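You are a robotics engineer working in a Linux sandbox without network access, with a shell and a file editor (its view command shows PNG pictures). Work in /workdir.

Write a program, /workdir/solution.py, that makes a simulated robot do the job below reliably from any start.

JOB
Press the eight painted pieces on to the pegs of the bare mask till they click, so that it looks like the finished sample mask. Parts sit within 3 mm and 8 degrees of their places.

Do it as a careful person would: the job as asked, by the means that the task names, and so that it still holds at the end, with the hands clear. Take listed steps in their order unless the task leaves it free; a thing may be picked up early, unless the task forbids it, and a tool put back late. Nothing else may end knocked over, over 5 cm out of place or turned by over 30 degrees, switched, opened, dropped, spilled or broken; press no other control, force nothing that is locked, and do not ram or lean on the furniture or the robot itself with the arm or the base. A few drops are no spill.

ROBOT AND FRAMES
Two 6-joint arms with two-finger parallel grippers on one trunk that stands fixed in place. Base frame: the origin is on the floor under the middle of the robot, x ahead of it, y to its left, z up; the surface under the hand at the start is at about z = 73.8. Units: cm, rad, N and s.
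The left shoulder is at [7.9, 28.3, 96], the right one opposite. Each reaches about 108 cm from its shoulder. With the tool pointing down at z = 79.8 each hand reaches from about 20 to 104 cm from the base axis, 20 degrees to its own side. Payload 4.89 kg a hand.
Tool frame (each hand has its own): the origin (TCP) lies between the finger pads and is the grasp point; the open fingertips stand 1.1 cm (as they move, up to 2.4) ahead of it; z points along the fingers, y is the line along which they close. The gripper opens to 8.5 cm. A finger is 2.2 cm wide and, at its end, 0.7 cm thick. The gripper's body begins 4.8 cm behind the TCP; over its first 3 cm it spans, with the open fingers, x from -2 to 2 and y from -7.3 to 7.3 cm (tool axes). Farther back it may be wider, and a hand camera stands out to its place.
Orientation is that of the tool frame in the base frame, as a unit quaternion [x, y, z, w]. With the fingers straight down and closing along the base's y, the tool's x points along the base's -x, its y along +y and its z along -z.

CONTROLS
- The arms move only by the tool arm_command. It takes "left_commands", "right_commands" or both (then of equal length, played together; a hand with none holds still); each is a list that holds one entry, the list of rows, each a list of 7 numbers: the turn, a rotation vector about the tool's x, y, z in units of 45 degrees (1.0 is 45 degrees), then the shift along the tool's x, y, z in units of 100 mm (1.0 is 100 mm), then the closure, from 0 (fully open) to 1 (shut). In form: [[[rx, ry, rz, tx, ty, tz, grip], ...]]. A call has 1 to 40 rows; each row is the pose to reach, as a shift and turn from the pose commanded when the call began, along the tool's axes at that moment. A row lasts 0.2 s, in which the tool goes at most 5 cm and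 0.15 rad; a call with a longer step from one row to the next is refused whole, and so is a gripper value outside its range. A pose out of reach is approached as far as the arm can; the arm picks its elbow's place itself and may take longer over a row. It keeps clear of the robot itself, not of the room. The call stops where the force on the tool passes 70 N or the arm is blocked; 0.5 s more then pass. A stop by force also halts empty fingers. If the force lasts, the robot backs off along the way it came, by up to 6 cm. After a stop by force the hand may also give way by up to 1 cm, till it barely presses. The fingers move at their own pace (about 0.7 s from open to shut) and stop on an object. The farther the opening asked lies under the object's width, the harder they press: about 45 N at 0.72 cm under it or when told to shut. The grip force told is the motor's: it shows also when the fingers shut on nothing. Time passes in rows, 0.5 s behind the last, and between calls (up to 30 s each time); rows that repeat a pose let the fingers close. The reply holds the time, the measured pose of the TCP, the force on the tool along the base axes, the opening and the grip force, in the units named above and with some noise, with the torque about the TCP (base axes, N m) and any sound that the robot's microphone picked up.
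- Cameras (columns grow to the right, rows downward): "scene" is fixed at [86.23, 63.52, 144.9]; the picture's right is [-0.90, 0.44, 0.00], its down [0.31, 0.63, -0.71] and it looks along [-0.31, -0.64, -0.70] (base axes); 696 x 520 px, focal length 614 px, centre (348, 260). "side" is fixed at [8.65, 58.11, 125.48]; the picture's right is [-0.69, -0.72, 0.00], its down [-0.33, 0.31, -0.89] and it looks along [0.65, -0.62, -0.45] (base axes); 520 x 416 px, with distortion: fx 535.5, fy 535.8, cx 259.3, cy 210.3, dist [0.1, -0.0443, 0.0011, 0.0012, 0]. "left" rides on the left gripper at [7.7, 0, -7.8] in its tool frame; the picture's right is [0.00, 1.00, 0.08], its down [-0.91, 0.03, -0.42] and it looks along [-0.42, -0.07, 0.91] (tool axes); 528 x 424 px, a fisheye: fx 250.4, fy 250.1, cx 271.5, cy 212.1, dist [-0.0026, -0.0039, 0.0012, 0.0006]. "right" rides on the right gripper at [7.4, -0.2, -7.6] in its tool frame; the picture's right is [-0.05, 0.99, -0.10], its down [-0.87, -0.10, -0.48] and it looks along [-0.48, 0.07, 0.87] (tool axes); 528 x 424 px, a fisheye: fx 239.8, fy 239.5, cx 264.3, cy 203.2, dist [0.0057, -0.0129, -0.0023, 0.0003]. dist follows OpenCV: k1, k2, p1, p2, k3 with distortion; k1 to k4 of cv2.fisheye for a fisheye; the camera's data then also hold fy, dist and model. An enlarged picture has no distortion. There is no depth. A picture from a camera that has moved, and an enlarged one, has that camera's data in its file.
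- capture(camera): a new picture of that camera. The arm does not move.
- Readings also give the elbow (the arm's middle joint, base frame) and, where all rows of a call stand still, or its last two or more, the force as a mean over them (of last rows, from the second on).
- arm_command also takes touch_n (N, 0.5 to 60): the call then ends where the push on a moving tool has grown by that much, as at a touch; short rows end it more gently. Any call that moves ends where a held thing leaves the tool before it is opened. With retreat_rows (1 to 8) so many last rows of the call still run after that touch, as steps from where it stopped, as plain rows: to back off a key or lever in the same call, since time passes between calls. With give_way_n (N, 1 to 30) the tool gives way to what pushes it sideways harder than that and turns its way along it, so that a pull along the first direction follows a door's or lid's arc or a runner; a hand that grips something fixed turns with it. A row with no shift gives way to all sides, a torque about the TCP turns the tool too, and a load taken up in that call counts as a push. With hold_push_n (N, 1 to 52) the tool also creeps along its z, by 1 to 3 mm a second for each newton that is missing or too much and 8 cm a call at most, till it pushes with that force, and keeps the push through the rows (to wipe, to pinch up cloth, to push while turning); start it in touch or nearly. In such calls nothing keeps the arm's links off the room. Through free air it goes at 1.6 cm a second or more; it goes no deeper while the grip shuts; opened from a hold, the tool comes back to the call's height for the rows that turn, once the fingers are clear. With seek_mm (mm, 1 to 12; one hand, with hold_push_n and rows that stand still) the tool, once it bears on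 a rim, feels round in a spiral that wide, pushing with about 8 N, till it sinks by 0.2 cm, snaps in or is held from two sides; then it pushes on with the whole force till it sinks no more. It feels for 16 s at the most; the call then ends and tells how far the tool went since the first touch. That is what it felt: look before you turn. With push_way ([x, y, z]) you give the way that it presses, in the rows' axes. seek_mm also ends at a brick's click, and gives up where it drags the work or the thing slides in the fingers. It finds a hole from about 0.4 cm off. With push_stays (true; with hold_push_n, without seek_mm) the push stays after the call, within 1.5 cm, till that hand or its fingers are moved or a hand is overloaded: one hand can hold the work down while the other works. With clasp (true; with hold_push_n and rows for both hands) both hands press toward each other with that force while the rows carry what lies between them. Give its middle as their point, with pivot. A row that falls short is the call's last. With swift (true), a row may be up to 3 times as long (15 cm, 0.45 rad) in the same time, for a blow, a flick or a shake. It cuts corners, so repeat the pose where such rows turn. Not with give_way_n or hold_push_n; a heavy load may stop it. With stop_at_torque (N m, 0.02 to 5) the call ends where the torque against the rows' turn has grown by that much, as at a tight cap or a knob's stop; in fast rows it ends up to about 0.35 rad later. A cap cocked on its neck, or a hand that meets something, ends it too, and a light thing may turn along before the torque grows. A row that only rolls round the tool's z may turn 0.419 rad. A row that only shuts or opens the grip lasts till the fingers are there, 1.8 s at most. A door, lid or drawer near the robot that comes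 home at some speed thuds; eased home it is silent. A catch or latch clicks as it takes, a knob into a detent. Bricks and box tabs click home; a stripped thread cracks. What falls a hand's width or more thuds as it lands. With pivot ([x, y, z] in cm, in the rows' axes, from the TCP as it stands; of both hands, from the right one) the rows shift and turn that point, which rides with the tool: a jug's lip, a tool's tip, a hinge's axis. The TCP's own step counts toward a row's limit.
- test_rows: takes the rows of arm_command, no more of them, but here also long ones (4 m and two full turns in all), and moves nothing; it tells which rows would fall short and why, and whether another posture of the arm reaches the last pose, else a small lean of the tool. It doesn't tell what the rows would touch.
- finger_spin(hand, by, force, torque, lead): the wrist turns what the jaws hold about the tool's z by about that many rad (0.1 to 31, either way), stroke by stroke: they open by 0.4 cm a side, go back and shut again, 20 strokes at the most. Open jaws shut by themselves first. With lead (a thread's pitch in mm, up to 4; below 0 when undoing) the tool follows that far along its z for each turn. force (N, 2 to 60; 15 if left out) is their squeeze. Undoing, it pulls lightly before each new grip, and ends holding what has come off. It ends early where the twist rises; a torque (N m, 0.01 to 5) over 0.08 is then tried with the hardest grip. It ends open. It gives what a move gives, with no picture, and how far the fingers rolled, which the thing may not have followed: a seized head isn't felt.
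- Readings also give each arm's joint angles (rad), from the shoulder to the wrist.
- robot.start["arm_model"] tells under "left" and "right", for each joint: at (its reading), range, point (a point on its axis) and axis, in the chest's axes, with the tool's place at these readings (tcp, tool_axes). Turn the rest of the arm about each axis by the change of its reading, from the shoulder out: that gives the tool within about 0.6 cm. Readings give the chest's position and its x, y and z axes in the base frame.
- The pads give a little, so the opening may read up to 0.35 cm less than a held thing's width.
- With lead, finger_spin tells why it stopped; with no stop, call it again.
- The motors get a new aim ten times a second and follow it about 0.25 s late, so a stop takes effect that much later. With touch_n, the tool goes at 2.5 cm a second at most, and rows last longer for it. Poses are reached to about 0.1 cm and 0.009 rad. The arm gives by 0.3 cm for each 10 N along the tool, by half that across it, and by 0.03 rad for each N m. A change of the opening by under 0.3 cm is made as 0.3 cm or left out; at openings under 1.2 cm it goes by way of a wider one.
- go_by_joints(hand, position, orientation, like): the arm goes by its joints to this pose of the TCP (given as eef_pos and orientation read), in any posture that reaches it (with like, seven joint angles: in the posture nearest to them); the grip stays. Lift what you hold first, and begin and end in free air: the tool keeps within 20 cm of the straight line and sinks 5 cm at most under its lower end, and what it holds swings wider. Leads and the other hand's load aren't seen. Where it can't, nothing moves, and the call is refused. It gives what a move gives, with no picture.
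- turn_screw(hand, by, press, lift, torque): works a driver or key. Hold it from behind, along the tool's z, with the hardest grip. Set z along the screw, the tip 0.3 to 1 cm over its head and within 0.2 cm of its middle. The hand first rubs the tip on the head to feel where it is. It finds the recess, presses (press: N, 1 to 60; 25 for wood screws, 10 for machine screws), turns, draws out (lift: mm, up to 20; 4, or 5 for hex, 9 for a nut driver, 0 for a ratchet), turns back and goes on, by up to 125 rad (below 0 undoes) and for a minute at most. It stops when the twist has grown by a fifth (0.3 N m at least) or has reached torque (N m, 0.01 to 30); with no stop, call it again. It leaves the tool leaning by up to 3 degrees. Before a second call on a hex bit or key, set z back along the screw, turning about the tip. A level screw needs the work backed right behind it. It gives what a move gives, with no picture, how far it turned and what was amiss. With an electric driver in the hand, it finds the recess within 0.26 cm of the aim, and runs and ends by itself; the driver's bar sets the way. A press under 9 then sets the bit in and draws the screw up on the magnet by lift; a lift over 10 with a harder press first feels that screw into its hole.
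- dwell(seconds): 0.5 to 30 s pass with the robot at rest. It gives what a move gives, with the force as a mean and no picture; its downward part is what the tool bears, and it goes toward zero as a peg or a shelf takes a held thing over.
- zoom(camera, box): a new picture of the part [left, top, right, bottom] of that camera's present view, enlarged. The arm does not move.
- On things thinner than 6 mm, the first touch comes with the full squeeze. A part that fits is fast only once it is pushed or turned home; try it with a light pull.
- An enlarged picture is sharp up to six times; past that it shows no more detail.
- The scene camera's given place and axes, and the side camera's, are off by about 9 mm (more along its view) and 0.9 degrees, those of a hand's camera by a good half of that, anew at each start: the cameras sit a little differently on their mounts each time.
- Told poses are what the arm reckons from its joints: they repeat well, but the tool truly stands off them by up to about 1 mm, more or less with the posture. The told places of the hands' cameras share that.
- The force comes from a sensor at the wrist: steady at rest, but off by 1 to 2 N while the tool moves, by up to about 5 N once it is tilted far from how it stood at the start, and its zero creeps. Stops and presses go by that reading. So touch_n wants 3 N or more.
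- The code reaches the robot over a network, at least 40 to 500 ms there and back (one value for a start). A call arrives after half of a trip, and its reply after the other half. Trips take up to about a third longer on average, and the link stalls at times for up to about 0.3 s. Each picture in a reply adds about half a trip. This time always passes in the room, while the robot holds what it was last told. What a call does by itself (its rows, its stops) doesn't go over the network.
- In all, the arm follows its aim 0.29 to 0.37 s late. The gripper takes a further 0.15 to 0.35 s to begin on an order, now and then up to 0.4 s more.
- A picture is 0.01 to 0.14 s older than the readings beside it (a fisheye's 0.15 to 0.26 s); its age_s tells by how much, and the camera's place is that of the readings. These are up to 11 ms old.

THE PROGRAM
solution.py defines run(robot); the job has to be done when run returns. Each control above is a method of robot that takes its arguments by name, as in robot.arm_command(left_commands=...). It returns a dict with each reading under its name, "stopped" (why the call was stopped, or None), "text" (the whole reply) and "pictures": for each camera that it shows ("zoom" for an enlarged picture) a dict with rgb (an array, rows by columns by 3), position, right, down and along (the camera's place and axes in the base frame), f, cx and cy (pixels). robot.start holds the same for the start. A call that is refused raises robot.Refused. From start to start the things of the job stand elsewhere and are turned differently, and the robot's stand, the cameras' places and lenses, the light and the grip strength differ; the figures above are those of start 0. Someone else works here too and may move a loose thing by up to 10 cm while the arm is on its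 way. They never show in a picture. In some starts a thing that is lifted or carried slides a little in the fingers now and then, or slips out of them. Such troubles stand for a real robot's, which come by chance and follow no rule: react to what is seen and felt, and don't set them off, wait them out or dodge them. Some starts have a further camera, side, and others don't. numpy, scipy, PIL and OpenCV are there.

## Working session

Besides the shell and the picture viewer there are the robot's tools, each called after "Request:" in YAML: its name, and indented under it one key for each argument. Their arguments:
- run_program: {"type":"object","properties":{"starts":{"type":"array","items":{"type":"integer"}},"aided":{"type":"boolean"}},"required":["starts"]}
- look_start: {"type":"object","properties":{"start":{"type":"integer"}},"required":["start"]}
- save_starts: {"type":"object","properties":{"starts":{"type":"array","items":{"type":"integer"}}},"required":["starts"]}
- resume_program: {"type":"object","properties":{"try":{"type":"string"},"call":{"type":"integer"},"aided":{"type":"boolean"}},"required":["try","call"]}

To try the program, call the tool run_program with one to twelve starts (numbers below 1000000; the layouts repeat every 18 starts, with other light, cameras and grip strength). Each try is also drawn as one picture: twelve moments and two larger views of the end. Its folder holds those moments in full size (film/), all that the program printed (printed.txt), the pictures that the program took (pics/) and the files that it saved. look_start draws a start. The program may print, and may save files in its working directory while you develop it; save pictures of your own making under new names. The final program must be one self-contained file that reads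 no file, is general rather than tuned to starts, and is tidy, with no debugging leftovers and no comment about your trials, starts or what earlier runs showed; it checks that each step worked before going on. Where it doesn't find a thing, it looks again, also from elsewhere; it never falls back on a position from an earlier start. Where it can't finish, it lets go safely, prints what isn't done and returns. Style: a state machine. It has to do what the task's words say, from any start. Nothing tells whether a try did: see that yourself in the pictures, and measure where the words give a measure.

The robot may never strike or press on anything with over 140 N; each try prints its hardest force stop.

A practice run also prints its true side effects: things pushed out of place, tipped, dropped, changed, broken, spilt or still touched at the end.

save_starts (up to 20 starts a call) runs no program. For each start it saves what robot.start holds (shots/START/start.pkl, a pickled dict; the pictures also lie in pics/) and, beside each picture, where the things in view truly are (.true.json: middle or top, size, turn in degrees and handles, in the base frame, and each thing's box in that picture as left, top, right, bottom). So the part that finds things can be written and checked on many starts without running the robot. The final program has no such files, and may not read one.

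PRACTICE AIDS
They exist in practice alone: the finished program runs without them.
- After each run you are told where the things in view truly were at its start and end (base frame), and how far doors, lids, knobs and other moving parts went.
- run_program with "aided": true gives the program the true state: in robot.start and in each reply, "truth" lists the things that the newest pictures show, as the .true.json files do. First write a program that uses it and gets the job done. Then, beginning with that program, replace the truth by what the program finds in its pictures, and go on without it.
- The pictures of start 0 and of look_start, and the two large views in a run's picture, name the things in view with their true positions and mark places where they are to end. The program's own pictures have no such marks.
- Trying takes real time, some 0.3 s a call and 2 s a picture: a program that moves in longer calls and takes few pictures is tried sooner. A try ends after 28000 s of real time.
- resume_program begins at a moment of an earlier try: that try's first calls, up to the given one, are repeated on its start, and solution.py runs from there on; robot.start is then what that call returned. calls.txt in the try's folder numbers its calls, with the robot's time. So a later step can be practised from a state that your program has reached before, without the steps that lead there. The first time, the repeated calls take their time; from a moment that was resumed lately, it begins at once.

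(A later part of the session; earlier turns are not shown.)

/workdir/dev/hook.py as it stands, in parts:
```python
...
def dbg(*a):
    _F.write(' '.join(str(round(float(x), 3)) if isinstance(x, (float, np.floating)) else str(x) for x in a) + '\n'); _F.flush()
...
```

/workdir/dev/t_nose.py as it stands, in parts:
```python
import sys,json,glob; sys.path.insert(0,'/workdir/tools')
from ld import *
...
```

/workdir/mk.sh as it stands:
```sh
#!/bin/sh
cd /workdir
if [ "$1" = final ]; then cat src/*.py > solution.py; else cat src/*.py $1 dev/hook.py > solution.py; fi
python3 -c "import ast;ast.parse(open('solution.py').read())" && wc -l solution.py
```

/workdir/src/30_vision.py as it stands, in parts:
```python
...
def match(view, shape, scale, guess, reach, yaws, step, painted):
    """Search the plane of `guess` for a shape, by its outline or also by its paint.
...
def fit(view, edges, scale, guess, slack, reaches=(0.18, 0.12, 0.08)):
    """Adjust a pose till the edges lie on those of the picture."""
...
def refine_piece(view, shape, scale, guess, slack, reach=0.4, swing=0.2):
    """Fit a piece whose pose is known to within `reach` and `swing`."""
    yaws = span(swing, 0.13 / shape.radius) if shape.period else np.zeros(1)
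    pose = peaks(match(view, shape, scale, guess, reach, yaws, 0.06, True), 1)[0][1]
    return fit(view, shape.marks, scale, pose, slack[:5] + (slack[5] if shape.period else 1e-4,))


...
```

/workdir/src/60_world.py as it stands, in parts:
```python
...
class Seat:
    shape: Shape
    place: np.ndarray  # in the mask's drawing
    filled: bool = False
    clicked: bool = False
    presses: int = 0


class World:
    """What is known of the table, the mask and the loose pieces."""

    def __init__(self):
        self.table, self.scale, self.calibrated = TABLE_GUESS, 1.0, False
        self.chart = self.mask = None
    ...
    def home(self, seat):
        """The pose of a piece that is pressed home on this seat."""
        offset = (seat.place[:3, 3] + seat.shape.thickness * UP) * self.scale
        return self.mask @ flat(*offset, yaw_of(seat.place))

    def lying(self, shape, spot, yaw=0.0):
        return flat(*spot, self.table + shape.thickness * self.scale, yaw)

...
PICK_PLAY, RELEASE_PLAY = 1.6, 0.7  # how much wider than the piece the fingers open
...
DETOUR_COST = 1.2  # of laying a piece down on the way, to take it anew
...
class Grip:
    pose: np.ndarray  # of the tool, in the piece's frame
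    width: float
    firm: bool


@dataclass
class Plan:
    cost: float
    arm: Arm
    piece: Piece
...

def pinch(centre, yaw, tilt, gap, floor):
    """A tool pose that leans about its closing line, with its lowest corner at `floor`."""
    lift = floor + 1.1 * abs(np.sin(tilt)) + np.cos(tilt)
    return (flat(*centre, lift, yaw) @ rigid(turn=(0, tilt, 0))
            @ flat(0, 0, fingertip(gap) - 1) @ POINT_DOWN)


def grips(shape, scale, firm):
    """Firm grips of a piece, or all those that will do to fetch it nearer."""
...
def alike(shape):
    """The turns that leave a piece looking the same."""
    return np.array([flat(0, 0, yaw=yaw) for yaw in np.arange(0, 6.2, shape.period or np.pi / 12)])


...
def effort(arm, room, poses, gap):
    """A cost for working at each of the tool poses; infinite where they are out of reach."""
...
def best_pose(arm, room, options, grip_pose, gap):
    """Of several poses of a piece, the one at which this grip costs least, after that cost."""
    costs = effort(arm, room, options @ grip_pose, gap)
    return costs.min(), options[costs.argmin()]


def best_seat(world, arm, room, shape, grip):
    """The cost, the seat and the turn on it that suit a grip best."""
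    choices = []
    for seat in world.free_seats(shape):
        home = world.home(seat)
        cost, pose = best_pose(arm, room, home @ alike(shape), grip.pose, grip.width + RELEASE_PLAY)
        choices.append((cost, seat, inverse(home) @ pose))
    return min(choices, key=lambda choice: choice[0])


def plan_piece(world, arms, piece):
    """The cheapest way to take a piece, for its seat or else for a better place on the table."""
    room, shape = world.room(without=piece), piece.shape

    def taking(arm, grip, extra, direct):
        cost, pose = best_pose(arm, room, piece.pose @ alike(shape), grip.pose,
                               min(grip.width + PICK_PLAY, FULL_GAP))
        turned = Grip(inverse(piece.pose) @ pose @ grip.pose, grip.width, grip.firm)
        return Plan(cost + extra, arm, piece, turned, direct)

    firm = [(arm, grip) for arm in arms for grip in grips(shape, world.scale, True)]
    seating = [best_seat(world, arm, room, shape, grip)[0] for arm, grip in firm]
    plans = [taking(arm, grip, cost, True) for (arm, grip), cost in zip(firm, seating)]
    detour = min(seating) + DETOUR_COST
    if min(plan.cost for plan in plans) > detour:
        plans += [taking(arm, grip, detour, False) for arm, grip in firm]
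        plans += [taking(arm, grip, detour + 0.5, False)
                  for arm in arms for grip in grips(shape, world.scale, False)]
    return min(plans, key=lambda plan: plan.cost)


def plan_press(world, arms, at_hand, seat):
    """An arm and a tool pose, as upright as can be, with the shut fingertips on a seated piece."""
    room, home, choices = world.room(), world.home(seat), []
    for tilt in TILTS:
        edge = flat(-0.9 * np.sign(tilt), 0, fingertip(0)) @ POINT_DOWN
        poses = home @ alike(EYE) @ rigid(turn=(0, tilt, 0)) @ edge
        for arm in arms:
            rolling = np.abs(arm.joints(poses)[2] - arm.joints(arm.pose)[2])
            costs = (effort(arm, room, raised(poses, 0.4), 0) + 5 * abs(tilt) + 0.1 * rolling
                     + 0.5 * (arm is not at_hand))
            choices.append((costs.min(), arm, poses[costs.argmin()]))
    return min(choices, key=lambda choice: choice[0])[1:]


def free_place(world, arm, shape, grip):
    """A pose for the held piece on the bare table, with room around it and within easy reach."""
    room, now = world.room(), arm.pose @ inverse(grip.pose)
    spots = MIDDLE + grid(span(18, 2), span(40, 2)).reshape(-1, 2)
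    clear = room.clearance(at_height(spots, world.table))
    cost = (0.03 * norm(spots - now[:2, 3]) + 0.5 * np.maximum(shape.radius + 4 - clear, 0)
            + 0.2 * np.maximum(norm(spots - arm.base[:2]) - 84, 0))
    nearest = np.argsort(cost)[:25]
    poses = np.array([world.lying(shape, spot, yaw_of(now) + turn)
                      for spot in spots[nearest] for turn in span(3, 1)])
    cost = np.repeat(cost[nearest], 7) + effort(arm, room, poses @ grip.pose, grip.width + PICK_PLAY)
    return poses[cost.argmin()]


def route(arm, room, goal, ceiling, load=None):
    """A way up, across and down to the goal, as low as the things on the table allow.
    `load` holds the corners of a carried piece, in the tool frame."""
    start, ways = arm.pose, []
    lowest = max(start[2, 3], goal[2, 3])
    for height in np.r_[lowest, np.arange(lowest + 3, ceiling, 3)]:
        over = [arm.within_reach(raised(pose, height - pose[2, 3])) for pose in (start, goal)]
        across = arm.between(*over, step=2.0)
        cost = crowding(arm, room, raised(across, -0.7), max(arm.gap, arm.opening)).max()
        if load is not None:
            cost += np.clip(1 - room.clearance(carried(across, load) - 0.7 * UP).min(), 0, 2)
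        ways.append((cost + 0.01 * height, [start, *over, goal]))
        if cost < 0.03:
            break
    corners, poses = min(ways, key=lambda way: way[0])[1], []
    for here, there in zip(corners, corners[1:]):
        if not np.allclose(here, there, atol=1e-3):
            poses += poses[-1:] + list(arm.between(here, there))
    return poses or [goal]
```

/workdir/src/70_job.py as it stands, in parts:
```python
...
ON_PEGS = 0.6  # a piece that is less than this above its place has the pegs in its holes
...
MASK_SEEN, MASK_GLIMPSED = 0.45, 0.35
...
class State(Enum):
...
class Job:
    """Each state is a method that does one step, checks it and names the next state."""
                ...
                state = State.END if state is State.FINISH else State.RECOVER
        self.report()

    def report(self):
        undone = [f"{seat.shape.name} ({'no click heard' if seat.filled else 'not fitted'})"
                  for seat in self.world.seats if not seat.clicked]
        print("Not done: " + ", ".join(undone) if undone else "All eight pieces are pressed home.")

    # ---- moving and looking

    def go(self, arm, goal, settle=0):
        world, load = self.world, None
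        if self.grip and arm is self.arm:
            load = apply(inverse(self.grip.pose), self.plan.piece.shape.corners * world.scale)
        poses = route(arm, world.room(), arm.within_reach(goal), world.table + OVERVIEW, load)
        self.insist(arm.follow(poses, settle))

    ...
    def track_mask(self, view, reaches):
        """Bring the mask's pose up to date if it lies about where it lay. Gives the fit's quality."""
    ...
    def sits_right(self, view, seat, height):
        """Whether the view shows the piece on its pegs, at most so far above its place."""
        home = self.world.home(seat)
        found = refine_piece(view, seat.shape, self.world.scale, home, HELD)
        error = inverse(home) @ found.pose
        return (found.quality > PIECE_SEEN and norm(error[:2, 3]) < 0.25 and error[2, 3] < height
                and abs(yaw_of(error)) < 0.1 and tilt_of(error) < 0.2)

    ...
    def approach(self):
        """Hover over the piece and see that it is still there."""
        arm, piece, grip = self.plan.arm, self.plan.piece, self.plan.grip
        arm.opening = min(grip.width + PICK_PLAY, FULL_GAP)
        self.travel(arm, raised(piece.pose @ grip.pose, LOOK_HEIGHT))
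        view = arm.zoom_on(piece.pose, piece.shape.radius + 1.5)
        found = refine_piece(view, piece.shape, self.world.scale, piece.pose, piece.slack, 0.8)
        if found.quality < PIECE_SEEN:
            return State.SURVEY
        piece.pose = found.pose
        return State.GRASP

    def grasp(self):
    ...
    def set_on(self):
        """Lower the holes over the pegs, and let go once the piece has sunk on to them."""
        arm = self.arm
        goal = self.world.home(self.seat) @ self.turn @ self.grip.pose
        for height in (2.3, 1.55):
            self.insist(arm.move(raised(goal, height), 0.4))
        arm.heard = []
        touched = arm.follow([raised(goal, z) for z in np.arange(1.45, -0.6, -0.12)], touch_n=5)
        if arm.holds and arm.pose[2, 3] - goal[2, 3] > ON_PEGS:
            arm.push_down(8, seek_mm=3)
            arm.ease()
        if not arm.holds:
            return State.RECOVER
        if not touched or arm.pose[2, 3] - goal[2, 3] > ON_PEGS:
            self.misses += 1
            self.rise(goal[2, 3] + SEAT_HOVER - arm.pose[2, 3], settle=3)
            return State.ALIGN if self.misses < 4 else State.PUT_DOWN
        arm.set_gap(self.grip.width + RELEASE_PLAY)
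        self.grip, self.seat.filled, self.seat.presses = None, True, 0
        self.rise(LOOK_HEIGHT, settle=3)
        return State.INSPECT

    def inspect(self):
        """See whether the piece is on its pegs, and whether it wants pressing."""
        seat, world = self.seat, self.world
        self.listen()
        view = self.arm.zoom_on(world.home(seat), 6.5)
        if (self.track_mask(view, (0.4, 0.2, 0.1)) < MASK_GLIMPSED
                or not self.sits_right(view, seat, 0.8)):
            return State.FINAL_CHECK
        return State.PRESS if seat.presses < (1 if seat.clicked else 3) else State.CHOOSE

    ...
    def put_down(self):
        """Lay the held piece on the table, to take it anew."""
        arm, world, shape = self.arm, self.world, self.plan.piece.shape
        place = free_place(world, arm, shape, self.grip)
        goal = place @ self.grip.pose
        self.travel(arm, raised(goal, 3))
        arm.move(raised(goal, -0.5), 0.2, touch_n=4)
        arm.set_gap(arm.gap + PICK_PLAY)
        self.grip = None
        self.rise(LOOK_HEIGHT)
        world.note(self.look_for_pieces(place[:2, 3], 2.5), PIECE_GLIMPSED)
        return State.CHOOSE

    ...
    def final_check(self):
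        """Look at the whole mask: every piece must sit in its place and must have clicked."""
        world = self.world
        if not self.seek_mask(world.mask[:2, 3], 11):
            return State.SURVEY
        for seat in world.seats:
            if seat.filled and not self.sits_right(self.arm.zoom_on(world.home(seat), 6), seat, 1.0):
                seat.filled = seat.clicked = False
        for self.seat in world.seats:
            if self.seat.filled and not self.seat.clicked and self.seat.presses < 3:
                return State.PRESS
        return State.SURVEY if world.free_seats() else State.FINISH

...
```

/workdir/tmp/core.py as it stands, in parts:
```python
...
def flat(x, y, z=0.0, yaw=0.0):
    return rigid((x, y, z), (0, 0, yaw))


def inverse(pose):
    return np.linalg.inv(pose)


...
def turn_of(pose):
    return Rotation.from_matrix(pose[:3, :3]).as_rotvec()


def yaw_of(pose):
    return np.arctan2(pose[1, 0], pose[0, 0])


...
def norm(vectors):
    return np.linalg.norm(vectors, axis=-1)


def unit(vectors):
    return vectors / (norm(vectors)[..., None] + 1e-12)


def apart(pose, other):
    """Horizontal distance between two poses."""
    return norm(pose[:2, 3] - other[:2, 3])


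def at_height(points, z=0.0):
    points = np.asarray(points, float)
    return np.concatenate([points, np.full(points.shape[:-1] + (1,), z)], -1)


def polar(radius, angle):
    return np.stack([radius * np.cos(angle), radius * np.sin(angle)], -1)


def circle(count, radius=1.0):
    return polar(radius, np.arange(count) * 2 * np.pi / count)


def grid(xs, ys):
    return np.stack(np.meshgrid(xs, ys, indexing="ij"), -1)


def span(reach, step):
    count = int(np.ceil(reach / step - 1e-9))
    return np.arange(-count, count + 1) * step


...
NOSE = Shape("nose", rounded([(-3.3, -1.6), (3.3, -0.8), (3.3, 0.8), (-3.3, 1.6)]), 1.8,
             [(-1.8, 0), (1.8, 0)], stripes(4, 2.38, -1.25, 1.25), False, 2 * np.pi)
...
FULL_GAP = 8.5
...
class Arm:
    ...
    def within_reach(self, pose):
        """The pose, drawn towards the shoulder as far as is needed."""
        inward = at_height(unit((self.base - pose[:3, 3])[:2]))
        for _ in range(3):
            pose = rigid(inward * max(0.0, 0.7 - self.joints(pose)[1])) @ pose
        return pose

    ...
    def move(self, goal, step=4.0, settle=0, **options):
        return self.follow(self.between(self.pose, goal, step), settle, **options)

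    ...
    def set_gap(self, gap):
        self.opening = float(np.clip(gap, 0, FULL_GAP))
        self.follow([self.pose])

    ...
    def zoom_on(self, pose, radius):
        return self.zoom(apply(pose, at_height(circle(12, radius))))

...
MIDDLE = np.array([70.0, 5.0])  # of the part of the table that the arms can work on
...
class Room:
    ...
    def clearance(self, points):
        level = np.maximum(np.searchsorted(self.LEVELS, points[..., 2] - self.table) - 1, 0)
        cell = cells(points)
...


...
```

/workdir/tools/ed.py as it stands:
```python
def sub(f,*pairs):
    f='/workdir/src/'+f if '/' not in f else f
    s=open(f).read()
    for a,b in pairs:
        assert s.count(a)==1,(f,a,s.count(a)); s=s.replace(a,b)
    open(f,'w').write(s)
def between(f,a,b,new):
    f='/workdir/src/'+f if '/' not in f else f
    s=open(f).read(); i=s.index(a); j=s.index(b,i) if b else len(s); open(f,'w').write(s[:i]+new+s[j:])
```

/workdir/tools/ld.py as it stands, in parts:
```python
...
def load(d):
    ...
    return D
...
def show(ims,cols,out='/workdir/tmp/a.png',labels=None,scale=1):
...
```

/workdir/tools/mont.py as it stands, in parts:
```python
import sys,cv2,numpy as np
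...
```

View /workdir/tmp/a.png

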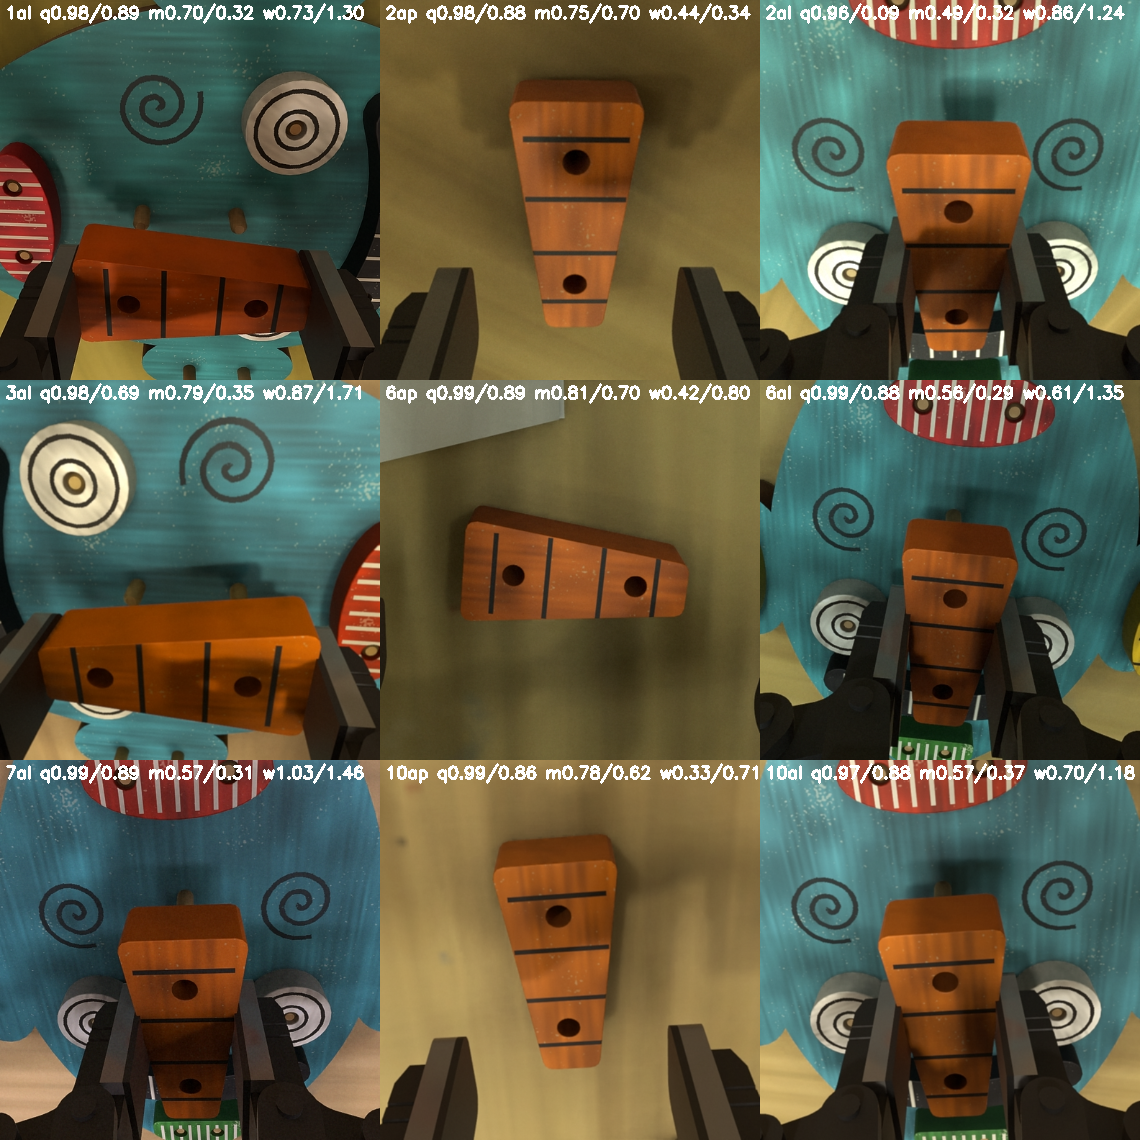

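```bash
cd /workdir && cat > /tmp/e.py <<'EOF'
import sys; sys.path.insert(0,'/workdir/tools')
from ed import *
sub('30_vision.py',
('''    return fit(view, shape.marks, scale, pose, slack[:5] + (slack[5] if shape.period else 1e-4,))
''','''    found = fit(view, shape.marks, scale, pose, slack[:5] + (slack[5] if shape.period else 1e-4,))
    if shape is NOSE:  # its holes fit both ways round; only the outline tells which is right
        (ahead, _), (about, pose) = match(view, shape, scale, found.pose, 0, (0, np.pi), 0.06, True)
        if about > ahead:
            return fit(view, shape.marks, scale, pose, slack)
    return found
'''))
between('60_world.py','def plan_piece(','def plan_press(','''def seatings(world, arms, room, shape):
    """For each arm and firm grip: the cost of setting the piece on, the arm and the grip."""
    return [(best_seat(world, arm, room, shape, grip)[0], arm, grip)
            for arm in arms for grip in grips(shape, world.scale, True)]


def plan_piece(world, arms, piece):
    """The cheapest way to take a piece, for its seat or else for a better place on the table."""
    room, shape = world.room(without=piece), piece.shape

    def taking(arm, grip, extra, direct):
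        cost, pose = best_pose(arm, room, piece.pose @ alike(shape), grip.pose, grip.opening)
        turned = Grip(inverse(piece.pose) @ pose @ grip.pose, grip.width, grip.firm)
        return Plan(cost + extra, arm, piece, turned, direct)

    firm = seatings(world, arms, room, shape)
    plans = [taking(arm, grip, cost, True) for cost, arm, grip in firm]
    detour = cheapest(firm)[0] + DETOUR_COST
    if min(plan.cost for plan in plans) > detour:
        plans += [taking(arm, grip, detour, False) for _, arm, grip in firm]
        plans += [taking(arm, grip, detour + 0.5, False)
                  for arm in arms for grip in grips(shape, world.scale, False)]
    return min(plans, key=lambda plan: plan.cost)


''')
between('60_world.py','def free_place(','def route(','''def free_place(world, arms, holder, shape, grip):
    """A pose for the held piece on the bare table, from which it is easily taken to its seat."""
    room, now = world.room(), holder.pose @ inverse(grip.pose)
    _, taker, next_grip = cheapest(seatings(world, arms, room, shape))
    spots = MIDDLE + grid(span(22, 2), span(40, 2)).reshape(-1, 2)
    clear = room.clearance(at_height(spots, world.table))
    cost = (0.02 * norm(spots - now[:2, 3]) + 0.5 * np.maximum(shape.radius + 4 - clear, 0)
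            + sum(0.1 * np.maximum(norm(spots - arm.base[:2]) - 84, 0) for arm in (holder, taker)))
    best, turns = np.argsort(cost)[:30], span(3, 1)
    poses = np.array([world.lying(shape, spot, yaw_of(now) + turn)
                      for spot in spots[best] for turn in turns])
    retaking = [effort(taker, room, poses @ turn @ next_grip.pose, next_grip.opening)
                for turn in alike(shape)]
    cost = (np.repeat(cost[best], len(turns)) + np.min(retaking, axis=0, initial=10)
            + effort(holder, room, poses @ grip.pose, grip.opening))
    return poses[cost.argmin()]


''')
sub('60_world.py',
('''    firm: bool

''','''    firm: bool

    @property
    def opening(self):
        return min(self.width + PICK_PLAY, FULL_GAP)

'''),
('''    return min(choices, key=lambda choice: choice[0])
''','''    return cheapest(choices)
'''),
('min(choices, key=lambda choice: choice[0])[1:]','cheapest(choices)[1:]'),
('min(ways, key=lambda way: way[0])[1]','cheapest(ways)[1]'),
('''def pinch(''','''def cheapest(choices):
    return min(choices, key=lambda choice: choice[0])


def pinch('''),
('''    presses: int = 0
''','''    seen: bool = False
    presses: int = 0
'''))
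sub('70_job.py',
('arm.opening = min(grip.width + PICK_PLAY, FULL_GAP)','arm.opening = grip.opening'),
('''        piece.pose = found.pose
        return State.GRASP
''','''        turned, piece.pose = norm(turn_of(inverse(piece.pose) @ found.pose)), found.pose
        return State.CHOOSE if turned > 0.15 else State.GRASP
'''),
('free_place(world, arm, shape, self.grip)','free_place(world, self.arms, arm, shape, self.grip)'),
('''        if not arm.holds:
            return State.RECOVER
        if not touched or arm.pose[2, 3] - goal[2, 3] > ON_PEGS:
''','''        if arm.holds and (not touched or arm.pose[2, 3] - goal[2, 3] > ON_PEGS):
'''),
('''        if (self.track_mask(view, (0.4, 0.2, 0.1)) < MASK_GLIMPSED
                or not self.sits_right(view, seat, 0.8)):
''','''        seat.seen = (self.track_mask(view, (0.4, 0.2, 0.1)) > MASK_GLIMPSED
                     and self.sits_right(view, seat, 0.8))
        if not seat.seen:
'''),
('''            if seat.filled and not self.sits_right(self.arm.zoom_on(world.home(seat), 6), seat, 1.0):
                seat.filled = seat.clicked = False
''','''            if seat.filled:
                seat.seen = self.sits_right(self.arm.zoom_on(world.home(seat), 6), seat, 1.0)
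                seat.filled = seat.seen or seat.clicked
'''))
between('70_job.py','    def report(','    # ---- moving','''    def report(self):
        undone = [f"{seat.shape.name} ({seat.fault})" for seat in self.world.seats if seat.fault]
        print("Not done: " + ", ".join(undone) if undone else "All eight pieces are pressed home.")

''')
sub('60_world.py',('''    presses: int = 0
''','''    presses: int = 0

    @property
    def fault(self):
        checks = ((self.filled, "not fitted"), (self.clicked, "no click heard"),
                  (self.seen, "not seen in its place"))
        return next((fault for passed, fault in checks if not passed), None)
'''))
EOF
python3 /tmp/e.py
cat > dev/exp4.py <<'EOF'


_ca = Job.carry; _rng = np.random.default_rng(); _dropped = set()
def _carry(s):
    r = _ca(s)
    if r is State.ALIGN and s.plan.piece.shape not in _dropped and _rng.random() < 0.6:
        d = polar(_rng.uniform(0.5, 5), _rng.uniform(0, 6.28)); dbg('  DROP', d)
        s.arm.move(s.arm.within_reach(flat(*d) @ s.arm.pose), 1.0)
        s.arm.set_gap(s.arm.gap + 1.5); _dropped.add(s.plan.piece.shape)
        return State.RECOVER
    _dropped.add(s.plan.piece.shape)
    return r
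Job.carry = _carry
EOF
./mk.sh dev/exp4.py
```

```text
1626 solution.py
```

Request:
run_program:
  starts: [17,12,20,25]

```text
start 17: the program ran to its end; ended at 2460 s after 1245 calls; force stops 0; side effects: none; picture: runs/014_start17/film.png
truly, at the start (base frame, cm): 
truly, at the end (base frame, cm): 
Not done: brow (not fitted), crest (not fitted), ear (not fitted)

start 12: the program ran to its end; ended at 2690 s after 1399 calls; force stops 0; side effects: none; picture: runs/014_start12/film.png
truly, at the start (base frame, cm): bare mask middle [60.9, 9.9, 74.9], turned 107.0 degrees; mask nose middle [74.0, -5.4, 74.4], turned 46.0 degrees; mask eye middle [97.1, -11.6, 74.1], turned -177.0 degrees; mask eye middle [84.2, 12.9, 74.1], turned -42.0 degrees; mask brow middle [43.0, 39.8, 74.1], turned -22.0 degrees; mask mouth middle [76.4, 32.6, 74.1], turned 28.0 degrees; mask ear middle [72.8, -12.9, 74.1], turned -98.0 degrees; mask ear middle [67.7, -19.5, 74.1], turned -94.0 degrees; mask crest middle [80.1, -0.1, 74.1], turned 70.0 degrees; green tag middle [65.2, -28.4, 75.2], turned 5.0 degrees; orange tag middle [65.9, -36.6, 75.2], turned 5.0 degrees; drying board middle [72.1, -32.0, 74.3], turned -85.0 degrees; red tag middle [78.3, -27.4, 75.2], turned 5.0 degrees; blue tag middle [78.9, -35.6, 75.2], turned -175.0 degrees; sample mask middle [98.3, 16.0, 87.6], turned -85.0 degrees
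truly, at the end (base frame, cm): 
carry was cut short: stopped in row 4 (left hand): the held thing left the tool; the commanded pose is now the measured one
Not done: eye (not fitted), crest (not fitted), nose (not fitted), ear (not fitted)

start 20: the program ran to its end; ended at 2464 s after 1106 calls; force stops 0; side effects: none; picture: runs/014_start20/film.png
truly, at the start (base frame, cm): bare mask middle [56.3, 18.4, 75.2], turned -138.0 degrees; mask nose middle [79.6, 28.5, 74.7], turned 137.0 degrees; mask eye middle [85.5, -13.3, 74.4], turned 57.0 degrees; mask eye middle [63.4, -0.2, 74.4], turned -15.0 degrees; mask brow middle [47.8, 51.6, 74.4], turned 155.0 degrees; mask mouth middle [63.4, 47.0, 74.4], turned -139.0 degrees; mask ear middle [69.9, -10.3, 74.4], turned 146.0 degrees; mask ear middle [80.7, 5.8, 74.4], turned -164.0 degrees; mask crest middle [71.9, 35.6, 74.4], turned -64.0 degrees; green tag middle [79.5, -24.2, 75.6], turned 8.0 degrees; brown paint bottle middle [91.2, -1.9, 78.6], turned -128.0 degrees; orange tag middle [80.6, -32.7, 75.6], turned 8.0 degrees; drying board middle [86.8, -27.5, 74.6], turned -82.0 degrees; sample mask middle [99.8, 27.9, 88.9], turned -75.0 degrees; red tag middle [93.0, -22.4, 75.6], turned 8.0 degrees; washi tape middle [47.3, 74.8, 74.7], turned -37.0 degrees
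truly, at the end (base frame, cm): bare mask middle [56.3, 18.4, 75.2], turned -139.0 degrees; mask nose middle [60.1, 34.9, 74.7], turned 165.0 degrees; mask eye middle [54.6, 14.0, 76.2], turned -75.0 degrees; mask eye middle [60.9, 19.5, 76.2], turned -7.0 degrees; mask brow middle [60.5, 11.3, 76.2], turned -136.0 degrees; mask mouth middle [55.6, 23.0, 76.2], turned -156.0 degrees; mask ear middle [49.7, 11.8, 76.3], turned 41.0 degrees; mask ear middle [53.8, 9.3, 76.2], turned -138.0 degrees; mask crest middle [69.3, 11.2, 75.3], turned -99.0 degrees
truly, parts that move: kit box right back ear turns from 90 (shut) to 0 (open) degrees: 0 at the start, 0 to 0 on the way, 0 at the end; kit box right side turns from 90 (shut) to 0 (open) degrees: 0 at the start, 0 to 0 on the way, 0 at the end; kit box right lid wing turns from 90 (shut) to 0 (open) degrees: 0 at the start, 0 to 0 on the way, 0 at the end
Not done: brow (not fitted), crest (not fitted), mouth (not fitted), nose (not fitted), ear (not fitted), ear (not fitted)

start 25: the program ran to its end; ended at 1082 s after 434 calls; force stops 0; side effects: none; picture: runs/014_start25/film.png
truly, at the start (base frame, cm): bare mask middle [78.8, 5.2, 76.3], turned -73.0 degrees; mask nose middle [72.0, -27.9, 75.8], turned -96.0 degrees; mask eye middle [91.4, -10.8, 75.5], turned 103.0 degrees; mask eye middle [81.4, 37.2, 75.5], turned -89.0 degrees; mask brow middle [78.3, -21.1, 75.5], turned 19.0 degrees; mask mouth middle [62.8, 28.4, 75.5], turned -12.0 degrees; mask ear middle [55.4, 4.2, 75.5], turned 138.0 degrees; mask ear middle [81.3, 20.1, 75.5], turned 126.0 degrees; mask crest middle [74.1, 30.3, 75.5], turned 47.0 degrees; green tag middle [80.9, -36.9, 76.8], turned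 50.0 degrees; red tag middle [89.8, -26.3, 76.8], turned 50.0 degrees; drying board middle [88.7, -34.4, 75.8], turned -40.0 degrees; orange tag middle [87.6, -42.5, 76.8], turned 50.0 degrees; blue tag middle [96.4, -31.9, 76.8], turned -130.0 degrees; brown paint bottle middle [100.7, -15.4, 79.8], turned 48.0 degrees; sample mask middle [102.8, 13.3, 89.0], turned -76.0 degrees
truly, at the end (base frame, cm): bare mask middle [78.8, 5.2, 76.3], turned -73.0 degrees; mask nose middle [72.0, -27.9, 75.8], turned -96.0 degrees; mask eye middle [82.5, 4.0, 77.2], turned 172.0 degrees; mask eye middle [72.0, -9.0, 75.5], turned -3.0 degrees; mask brow middle [78.3, -21.1, 75.5], turned 19.0 degrees; mask mouth middle [62.8, 28.4, 75.5], turned -12.0 degrees; mask ear middle [55.4, 4.2, 75.5], turned 138.0 degrees; mask ear middle [81.3, 20.1, 75.5], turned 126.0 degrees; mask crest middle [74.1, 30.3, 75.5], turned 47.0 degrees; washi tape middle [51.1, 65.8, 76.0], turned -80.0 degrees; ink cube middle [35.3, 66.9, 75.9], turned -124.0 degrees
Not done: eye (not fitted), eye (not fitted), brow (not fitted), crest (not fitted), mouth (not fitted), nose (not fitted), ear (not fitted), ear (not fitted)
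```

```bash
cd /workdir; python3 tools/rep.py s 14; python3 tools/rep.py n 14_25 4 60 420
```

```text
014_start25 SmKf EY:gcRSmf EY:gclslslslsD EY:gclslslslsD EY:Smf EY:gclslslslsD EY:gclslslslsD EY:gclslslslsD EY:gc.D [('0.993', '74.809', '0.107')] snap  ['35'] 
014_start17 SmKf EY:gcRSmf EY:+ MO:+ NO:gcRSmf EY:+ EA:gRSmf EA:gcRSmf BR:gD BR:gcRSmf CR:gcRSmf EA:+ Smf NO:+ Smf Smf Smf Smf Smf Smf . [('0.936', '73.451', '0.113')] snap 39 39 39 22 22 ['463'] 
014_start12 SmKf EY:gcRSmf EY:+ BR:gcRSmf BR:+ CR:gcRSmf MO:+ NO:gcRSmf EA:gcRSmf EA:gclslsipi Smf Smf Smf Smf Smf Smf . [('0.999', '73.326', '0.094')] snap 31 8 22 8 ['772'] 
014_start20 SmKf EY:gcRSmf EY:+ BR:gcRSmf CR:gcRSmf MO:gcRSmf NO:gclsiFSmf EA:gcRSmf EA:gclslslslsD EA:gclsiFSmf EY:+ NO:gclslslslsD NO:gclslslslsD NO:gclslslslsD NO:gclslslslsD NO:gclslslslsD NO:gc.D [('1.073', '73.635', '0.123')] snap 22 12 ['262'] 
4 CHOOSE | plan eye [91.5 -10.7] cost 0.162 right w 3.174 lean 0.0 spare 1.493 roll -0.059 direct
5 APPROACH eye | refine eye q 0.964 d [-0.08 -0.01 0.04] [0. -0. 0.]
6 GRASP eye
7 CARRY eye | DROP [2.496 1.489]
8 RECOVER eye
9 SURVEY eye
10 FIND_MASK eye | findmask q 0.809 [78.97 5.23 76.59] [0.1 -0. -72.9]
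11 FIND_PIECES eye | find eye q 0.849 [81.54 37.18 76.07] [0. 0. -0.] | find crest q 0.821 [74.65 29.91 76.06] [-0. -0. 47.1] | find mouth q 0.867 [62.9 28.46 76.11] [-0. 0. 168.1] | find ear q 0.879 [81.41 20.14 76.07] [-0. 0. 35.5] | find ear q 0.931 [55.49 4.17 76.06] [0. 0. 48.4] | find brow q 0.91 [78.31 -21.1 75.9] [0. -0. 19.1] | find nose q 0.986 [72.12 -27.9 76.68] [0. 0. -6.4]
12 CHOOSE eye | plan eye [81.5 37.2] cost 0.036 left w 3.174 lean 0.0 spare 16.955 roll 0.114 direct
13 APPROACH eye | refine eye q 0.952 d [-0.14 -0.01 0.01] [0. -0. -0.]
14 GRASP eye
15 CARRY eye
16 ALIGN eye | track q 0.664 391 d [-0.07 -0.12 -0.04] [-0. 0.1 0.1] | track q 0.762 170 d [0. -0. -0.03] [-0. 0. 0.1] | refine eye q 0.946 d [0.05 -0.05 -0.06] [0.3 -1.2 0.]
17 SET_ON eye
18 ALIGN eye | track q 0.635 378 d [0.02 -0. -0.03] [-0.1 -0. -0.2] | track q 0.766 180 d [0. -0. -0.02] [-0. 0. 0.1] | refine eye q 0.958 d [-0.01 -0.03 0.05] [0.5 -1.1 0.]
19 SET_ON eye
20 ALIGN eye | track q 0.653 390 d [-0.03 0.01 -0.04] [-0.1 0. -0.1] | track q 0.769 180 d [0. 0. -0.01] [-0. 0. 0.] | refine eye q 0.94 d [-0.04 0.05 -0.01] [0.1 -0.7 -0.]
21 SET_ON eye
22 ALIGN eye | track q 0.639 373 d [0.01 -0.01 -0.03] [-0.1 0. -0.] | track q 0.816 182 d [0. 0. 0.] [-0. 0. 0.1] | refine eye q 0.934 d [0.01 -0.03 0.01] [0.3 -1.6 -0.]
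23 SET_ON eye
24 PUT_DOWN eye | refine eye q 0.952 d [-0. -0.2 -0.06] [-0. -0. 0.] | find eye q 0.952 [72. -9.01 76.04] [-0. -0. 0.]
25 CHOOSE eye | plan eye [72. -9.] cost 0.031 left w 3.174 lean 0.0 spare 9.16 roll 0.027 direct
26 APPROACH eye | refine eye q 0.97 d [-0.09 -0.01 0.01] [0. -0. 0.]
27 GRASP eye
28 CARRY eye
29 ALIGN eye | track q 0.65 382 d [0.01 0. -0.03] [-0.1 -0. -0.1] | track q 0.769 173 d [-0. -0. 0.] [-0. 0. 0.1] | refine eye q 0.952 d [0.02 -0.06 0.] [0.2 -1.2 0.]
30 SET_ON eye
31 ALIGN eye | track q 0.662 385 d [-0.02 0.01 -0.] [-0.1 0. -0.2] | track q 0.744 169 d [-0.01 -0.01 0.02] [-0. 0. 0.2] | refine eye q 0.964 d [-0. 0.04 0.02] [0. -0.9 0.]
32 SET_ON eye
33 ALIGN eye | track q 0.667 388 d [0.02 0. -0.04] [-0. 0. -0.] | track q 0.764 172 d [0. 0. -0.01] [-0. 0. 0.1] | refine eye q 0.922 d [-0.03 -0.01 -0.02] [-0.2 -0.6 0.]
34 SET_ON eye
35 ALIGN eye | track q 0.647 376 d [-0. -0.01 -0.02] [0. 0. -0.1] | track q 0.798 174 d [0. -0. 0.] [-0. 0. 0.1] | refine eye q 0.94 d [0. -0.02 0.] [-0.2 -0.8 0.]
36 SET_ON eye
37 PUT_DOWN eye | refine eye q 0.91 d [0.04 -0.11 -0.06] [-0. -0. -0.] | find eye q 0.91 [72.04 -8.91 76.04] [-0. -0. -0.]
38 CHOOSE eye | plan eye [72. -8.9] cost 0.031 left w 3.174 lean 0.0 spare 9.186 roll 0.028 direct
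39 APPROACH eye | refine eye q 0.0 d [0.83 -0.83 -0.] [-0. -0. -0.]
40 SURVEY eye
41 FIND_MASK eye | findmask q 0.811 [78.94 5.25 76.57] [0.2 -0.1 -72.9]
42 FIND_PIECES eye | find crest q 0.849 [74.63 29.92 76.08] [-0. 0. 47.] | find mouth q 0.944 [62.85 28.43 76.06] [-0. -0. 168.1] | find ear q 0.871 [81.41 20.08 76.06] [0. 0. 35.5] | find ear q 0.931 [55.44 4.16 76.06] [0. 0. 48.3] | find eye q 0.922 [72.84 -14.83 76.05] [-0. -0. -0.] | find brow q 0.925 [78.33 -21.11 75.84] [0. -0. 19.1] | find nose q 0.944 [72.12 -27.91 76.64] [0. 0. -6.5]
43 CHOOSE eye | plan eye [72.8 -14.8] cost 0.089 right w 3.174 lean 0.0 spare 20.538 roll -0.062 direct
44 APPROACH eye | refine eye q 0.964 d [-0.07 -0.05 0.05] [0. -0. 0.]
45 GRASP eye
46 CARRY eye
47 ALIGN eye | track q 0.706 433 d [-0.07 -0.12 -0.01] [-0. -0. -0.] | track q 0.774 185 d [-0. 0. 0.] [-0. -0. 0.1] | refine eye q 0.934 d [0.01 0.02 -0.04] [0.2 -1.2 -0.]
48 SET_ON eye
49 ALIGN eye | track q 0.69 418 d [0.03 -0. -0.01] [-0. 0. -0.1] | track q 0.784 192 d [-0. 0.01 0.01] [-0. 0. 0.1] | refine eye q 0.952 d [-0.01 -0.02 0.02] [0.8 -1.1 -0.]
50 SET_ON eye
51 ALIGN eye | track q 0.687 415 d [-0.03 -0.01 -0.01] [-0.1 0. -0.1] | track q 0.774 192 d [-0. -0. 0.01] [-0. 0. 0.1] | refine eye q 0.958 d [-0.04 0. 0.02] [0.5 -1.2 -0.]
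52 SET_ON eye
53 ALIGN eye | track q 0.683 411 d [0.02 0. -0.01] [-0.1 -0. -0.1] | track q 0.755 182 d [-0. 0. 0.01] [-0. -0. 0.1] | refine eye q 0.97 d [0.02 -0.01 0.03] [0.3 -0.9 -0.]
54 SET_ON eye
55 PUT_DOWN eye | refine eye q 0.861 d [0.01 -0.08 -0.06] [0. 0. 0.] | find eye q 0.861 [72.01 -9.08 76.04] [0. 0. 0.]
56 CHOOSE eye | plan eye [72. -9.1] cost 0.034 left w 3.174 lean 0.0 spare 9.102 roll 0.026 direct
57 APPROACH eye | refine eye q 0.964 d [-0.08 0. 0.04] [0. -0. -0.]
58 GRASP eye
59 CARRY eye
60 ALIGN eye | track q 0.654 384 d [0.01 0. -0.04] [-0.1 0. -0.] | track q 0.796 179 d [-0. -0.01 -0.02] [-0. 0. 0.1] | refine eye q 0.898 d [-0.08 -0.04 0.05] [0.8 -0. 0.]
```

```bash
cd /workdir && cat > /tmp/v.py <<'EOF'
import sys,glob; sys.path.insert(0,'/workdir/tools')
from ld import *
ims=[];labs=[]
for d in sorted(glob.glob('runs/014*')):
    L=load(d[5:])['log']; I=[k for k,e in enumerate(L) if e['state']=='find_mask']
    for k in (I[len(I)//4],I[-1]): ims.append(L[k]['pic']['rgb']); labs.append(d[9:]+' %d'%k)
def crop(i):
    h,w=i.shape[:2]; s=int(min(h,w)*.36); return cv2.resize(i[h//2-s:h//2+s,w//2-s:w//2+s],(400,400))
show([crop(i) for i in ims],4,labels=labs)
EOF
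python3 /tmp/v.py
```

```text
(no output)
```

View /workdir/tmp/a.png

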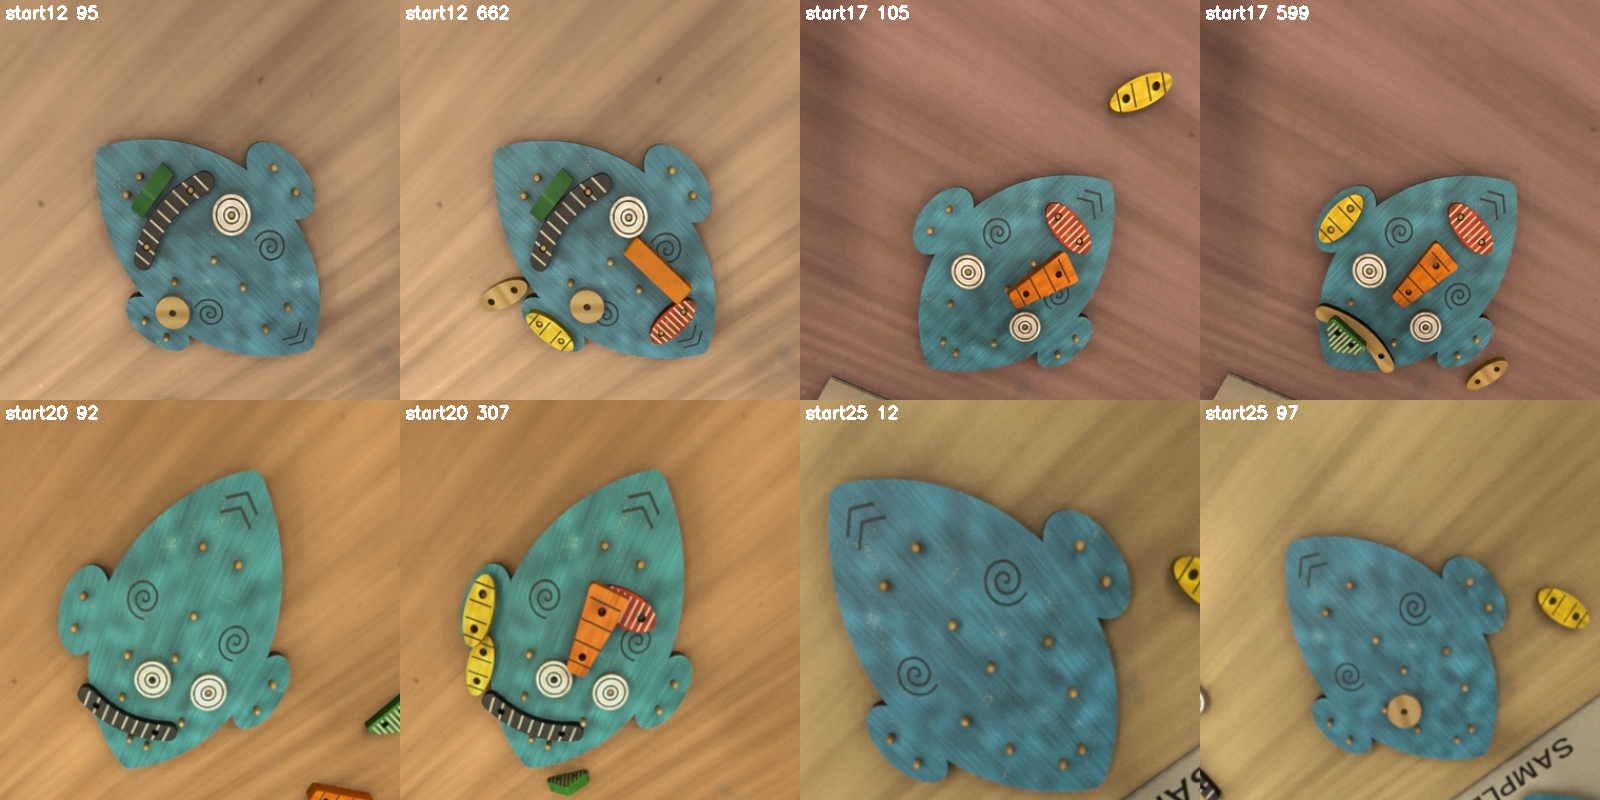

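```bash
cd /workdir && for s in 12 17 20 25; do echo $s; grep -A1 -E "^== (FIND_MASK)" runs/014_start$s/dbg.txt | grep -o "#[0-9]* " | xargs; done; sed -n '1,4p' runs/014_start12/calls.txt | cut -c1-150
cat > dev/exp5.py <<'EOF'


def run(robot):
    job = Job(robot); _X['job'] = job; _X['state'] = 'stereo'
    arm = job.arm = max(job.arms, key=lambda a: apart(a.pose, flat(42, 46 * a.side)))
    centre = (arm.pose @ np.r_[arm.camera + 43 * unit(np.array([-0.1, 0, 1.0])), 1])[:3]
    base = arm.pose
    for shift in np.vstack([(0, 0), circle(4, 7.0)]):
        arm.move(arm.within_reach(flat(*shift) @ base), settle=3)
        for off, r in (((0, 0), 17), ((-5, -5), 10), ((5, -5), 10), ((0, 5), 10)):
            arm.zoom_on(flat(*(centre + (*off, 0))), r)
EOF
./mk.sh dev/exp5.py
```

```text
12
#19 #94 #165 #238 #310 #352 #416 #583 #746 #912 #1076 #1241
17
#19 #89 #193 #266 #317 #383 #432 #490 #622 #729 #838 #941 #1047 #1157
20
#19 #98 #199 #285 #359 #446 #531 #660
25
#19 #95 #242
1 2.8 s arm_command
2 5.3 s arm_command
3 5.4 s capture
4 8.6 s arm_command
1624 solution.py
```

Request:
resume_program:
  try: "014_start12"
  call: 416

```text
start 12: the program ran to its end; ended at 830 s after 27 calls; force stops 0; side effects: none; picture: runs/015_start12/film.png
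truly, at the start (base frame, cm): bare mask middle [60.9, 9.9, 74.9], turned 107.0 degrees; mask nose middle [74.0, -5.4, 74.4], turned 46.0 degrees; mask eye middle [97.1, -11.6, 74.1], turned -177.0 degrees; mask eye middle [84.2, 12.9, 74.1], turned -42.0 degrees; mask brow middle [43.0, 39.8, 74.1], turned -22.0 degrees; mask mouth middle [76.4, 32.6, 74.1], turned 28.0 degrees; mask ear middle [72.8, -12.9, 74.1], turned -98.0 degrees; mask ear middle [67.7, -19.5, 74.1], turned -94.0 degrees; mask crest middle [80.1, -0.1, 74.1], turned 70.0 degrees; green tag middle [65.2, -28.4, 75.2], turned 5.0 degrees; orange tag middle [65.9, -36.6, 75.2], turned 5.0 degrees; drying board middle [72.1, -32.0, 74.3], turned -85.0 degrees; red tag middle [78.3, -27.4, 75.2], turned 5.0 degrees; blue tag middle [78.9, -35.6, 75.2], turned -175.0 degrees; sample mask middle [98.3, 16.0, 87.6], turned -85.0 degrees
truly, at the end (base frame, cm):
```

Request:
resume_program:
  try: "014_start17"
  call: 432

```text
start 17: the program ran to its end; ended at 944 s after 27 calls; force stops 0; side effects: none; picture: runs/016_start17/film.png
truly, at the start (base frame, cm): 
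truly, at the end (base frame, cm):
```

Request:
resume_program:
  try: "014_start20"
  call: 660

```text
start 20: the program ran to its end; ended at 1342 s after 27 calls; force stops 0; side effects: none; picture: runs/017_start20/film.png
truly, at the start (base frame, cm): bare mask middle [56.3, 18.4, 75.2], turned -138.0 degrees; mask nose middle [79.6, 28.5, 74.7], turned 137.0 degrees; mask eye middle [85.5, -13.3, 74.4], turned 57.0 degrees; mask eye middle [63.4, -0.2, 74.4], turned -15.0 degrees; mask brow middle [47.8, 51.6, 74.4], turned 155.0 degrees; mask mouth middle [63.4, 47.0, 74.4], turned -139.0 degrees; mask ear middle [69.9, -10.3, 74.4], turned 146.0 degrees; mask ear middle [80.7, 5.8, 74.4], turned -164.0 degrees; mask crest middle [71.9, 35.6, 74.4], turned -64.0 degrees; green tag middle [79.5, -24.2, 75.6], turned 8.0 degrees; brown paint bottle middle [91.2, -1.9, 78.6], turned -128.0 degrees; orange tag middle [80.6, -32.7, 75.6], turned 8.0 degrees; drying board middle [86.8, -27.5, 74.6], turned -82.0 degrees; sample mask middle [99.8, 27.9, 88.9], turned -75.0 degrees; red tag middle [93.0, -22.4, 75.6], turned 8.0 degrees; washi tape middle [47.3, 74.8, 74.7], turned -37.0 degrees
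truly, at the end (base frame, cm): bare mask middle [56.3, 18.4, 75.2], turned -139.0 degrees; mask nose middle [55.1, 20.0, 77.8], turned -138.0 degrees; mask eye middle [57.6, 15.1, 76.2], turned 123.0 degrees; mask eye middle [60.9, 19.5, 76.2], turned -6.0 degrees; mask brow middle [60.5, 11.2, 76.2], turned -136.0 degrees; mask mouth middle [54.7, 23.2, 76.2], turned -139.0 degrees; mask ear middle [49.6, 11.9, 77.1], turned 46.0 degrees; mask ear middle [53.6, 9.4, 76.2], turned -134.0 degrees; mask crest middle [69.3, 11.2, 75.3], turned -99.0 degrees
truly, parts that move: kit box right back ear turns from 90 (shut) to 0 (open) degrees: 0 at the start, 0 to 0 on the way, 0 at the end; kit box right side turns from 90 (shut) to 0 (open) degrees: 0 at the start, 0 to 0 on the way, 0 at the end; kit box right lid wing turns from 90 (shut) to 0 (open) degrees: 0 at the start, 0 to 0 on the way, 0 at the end
```

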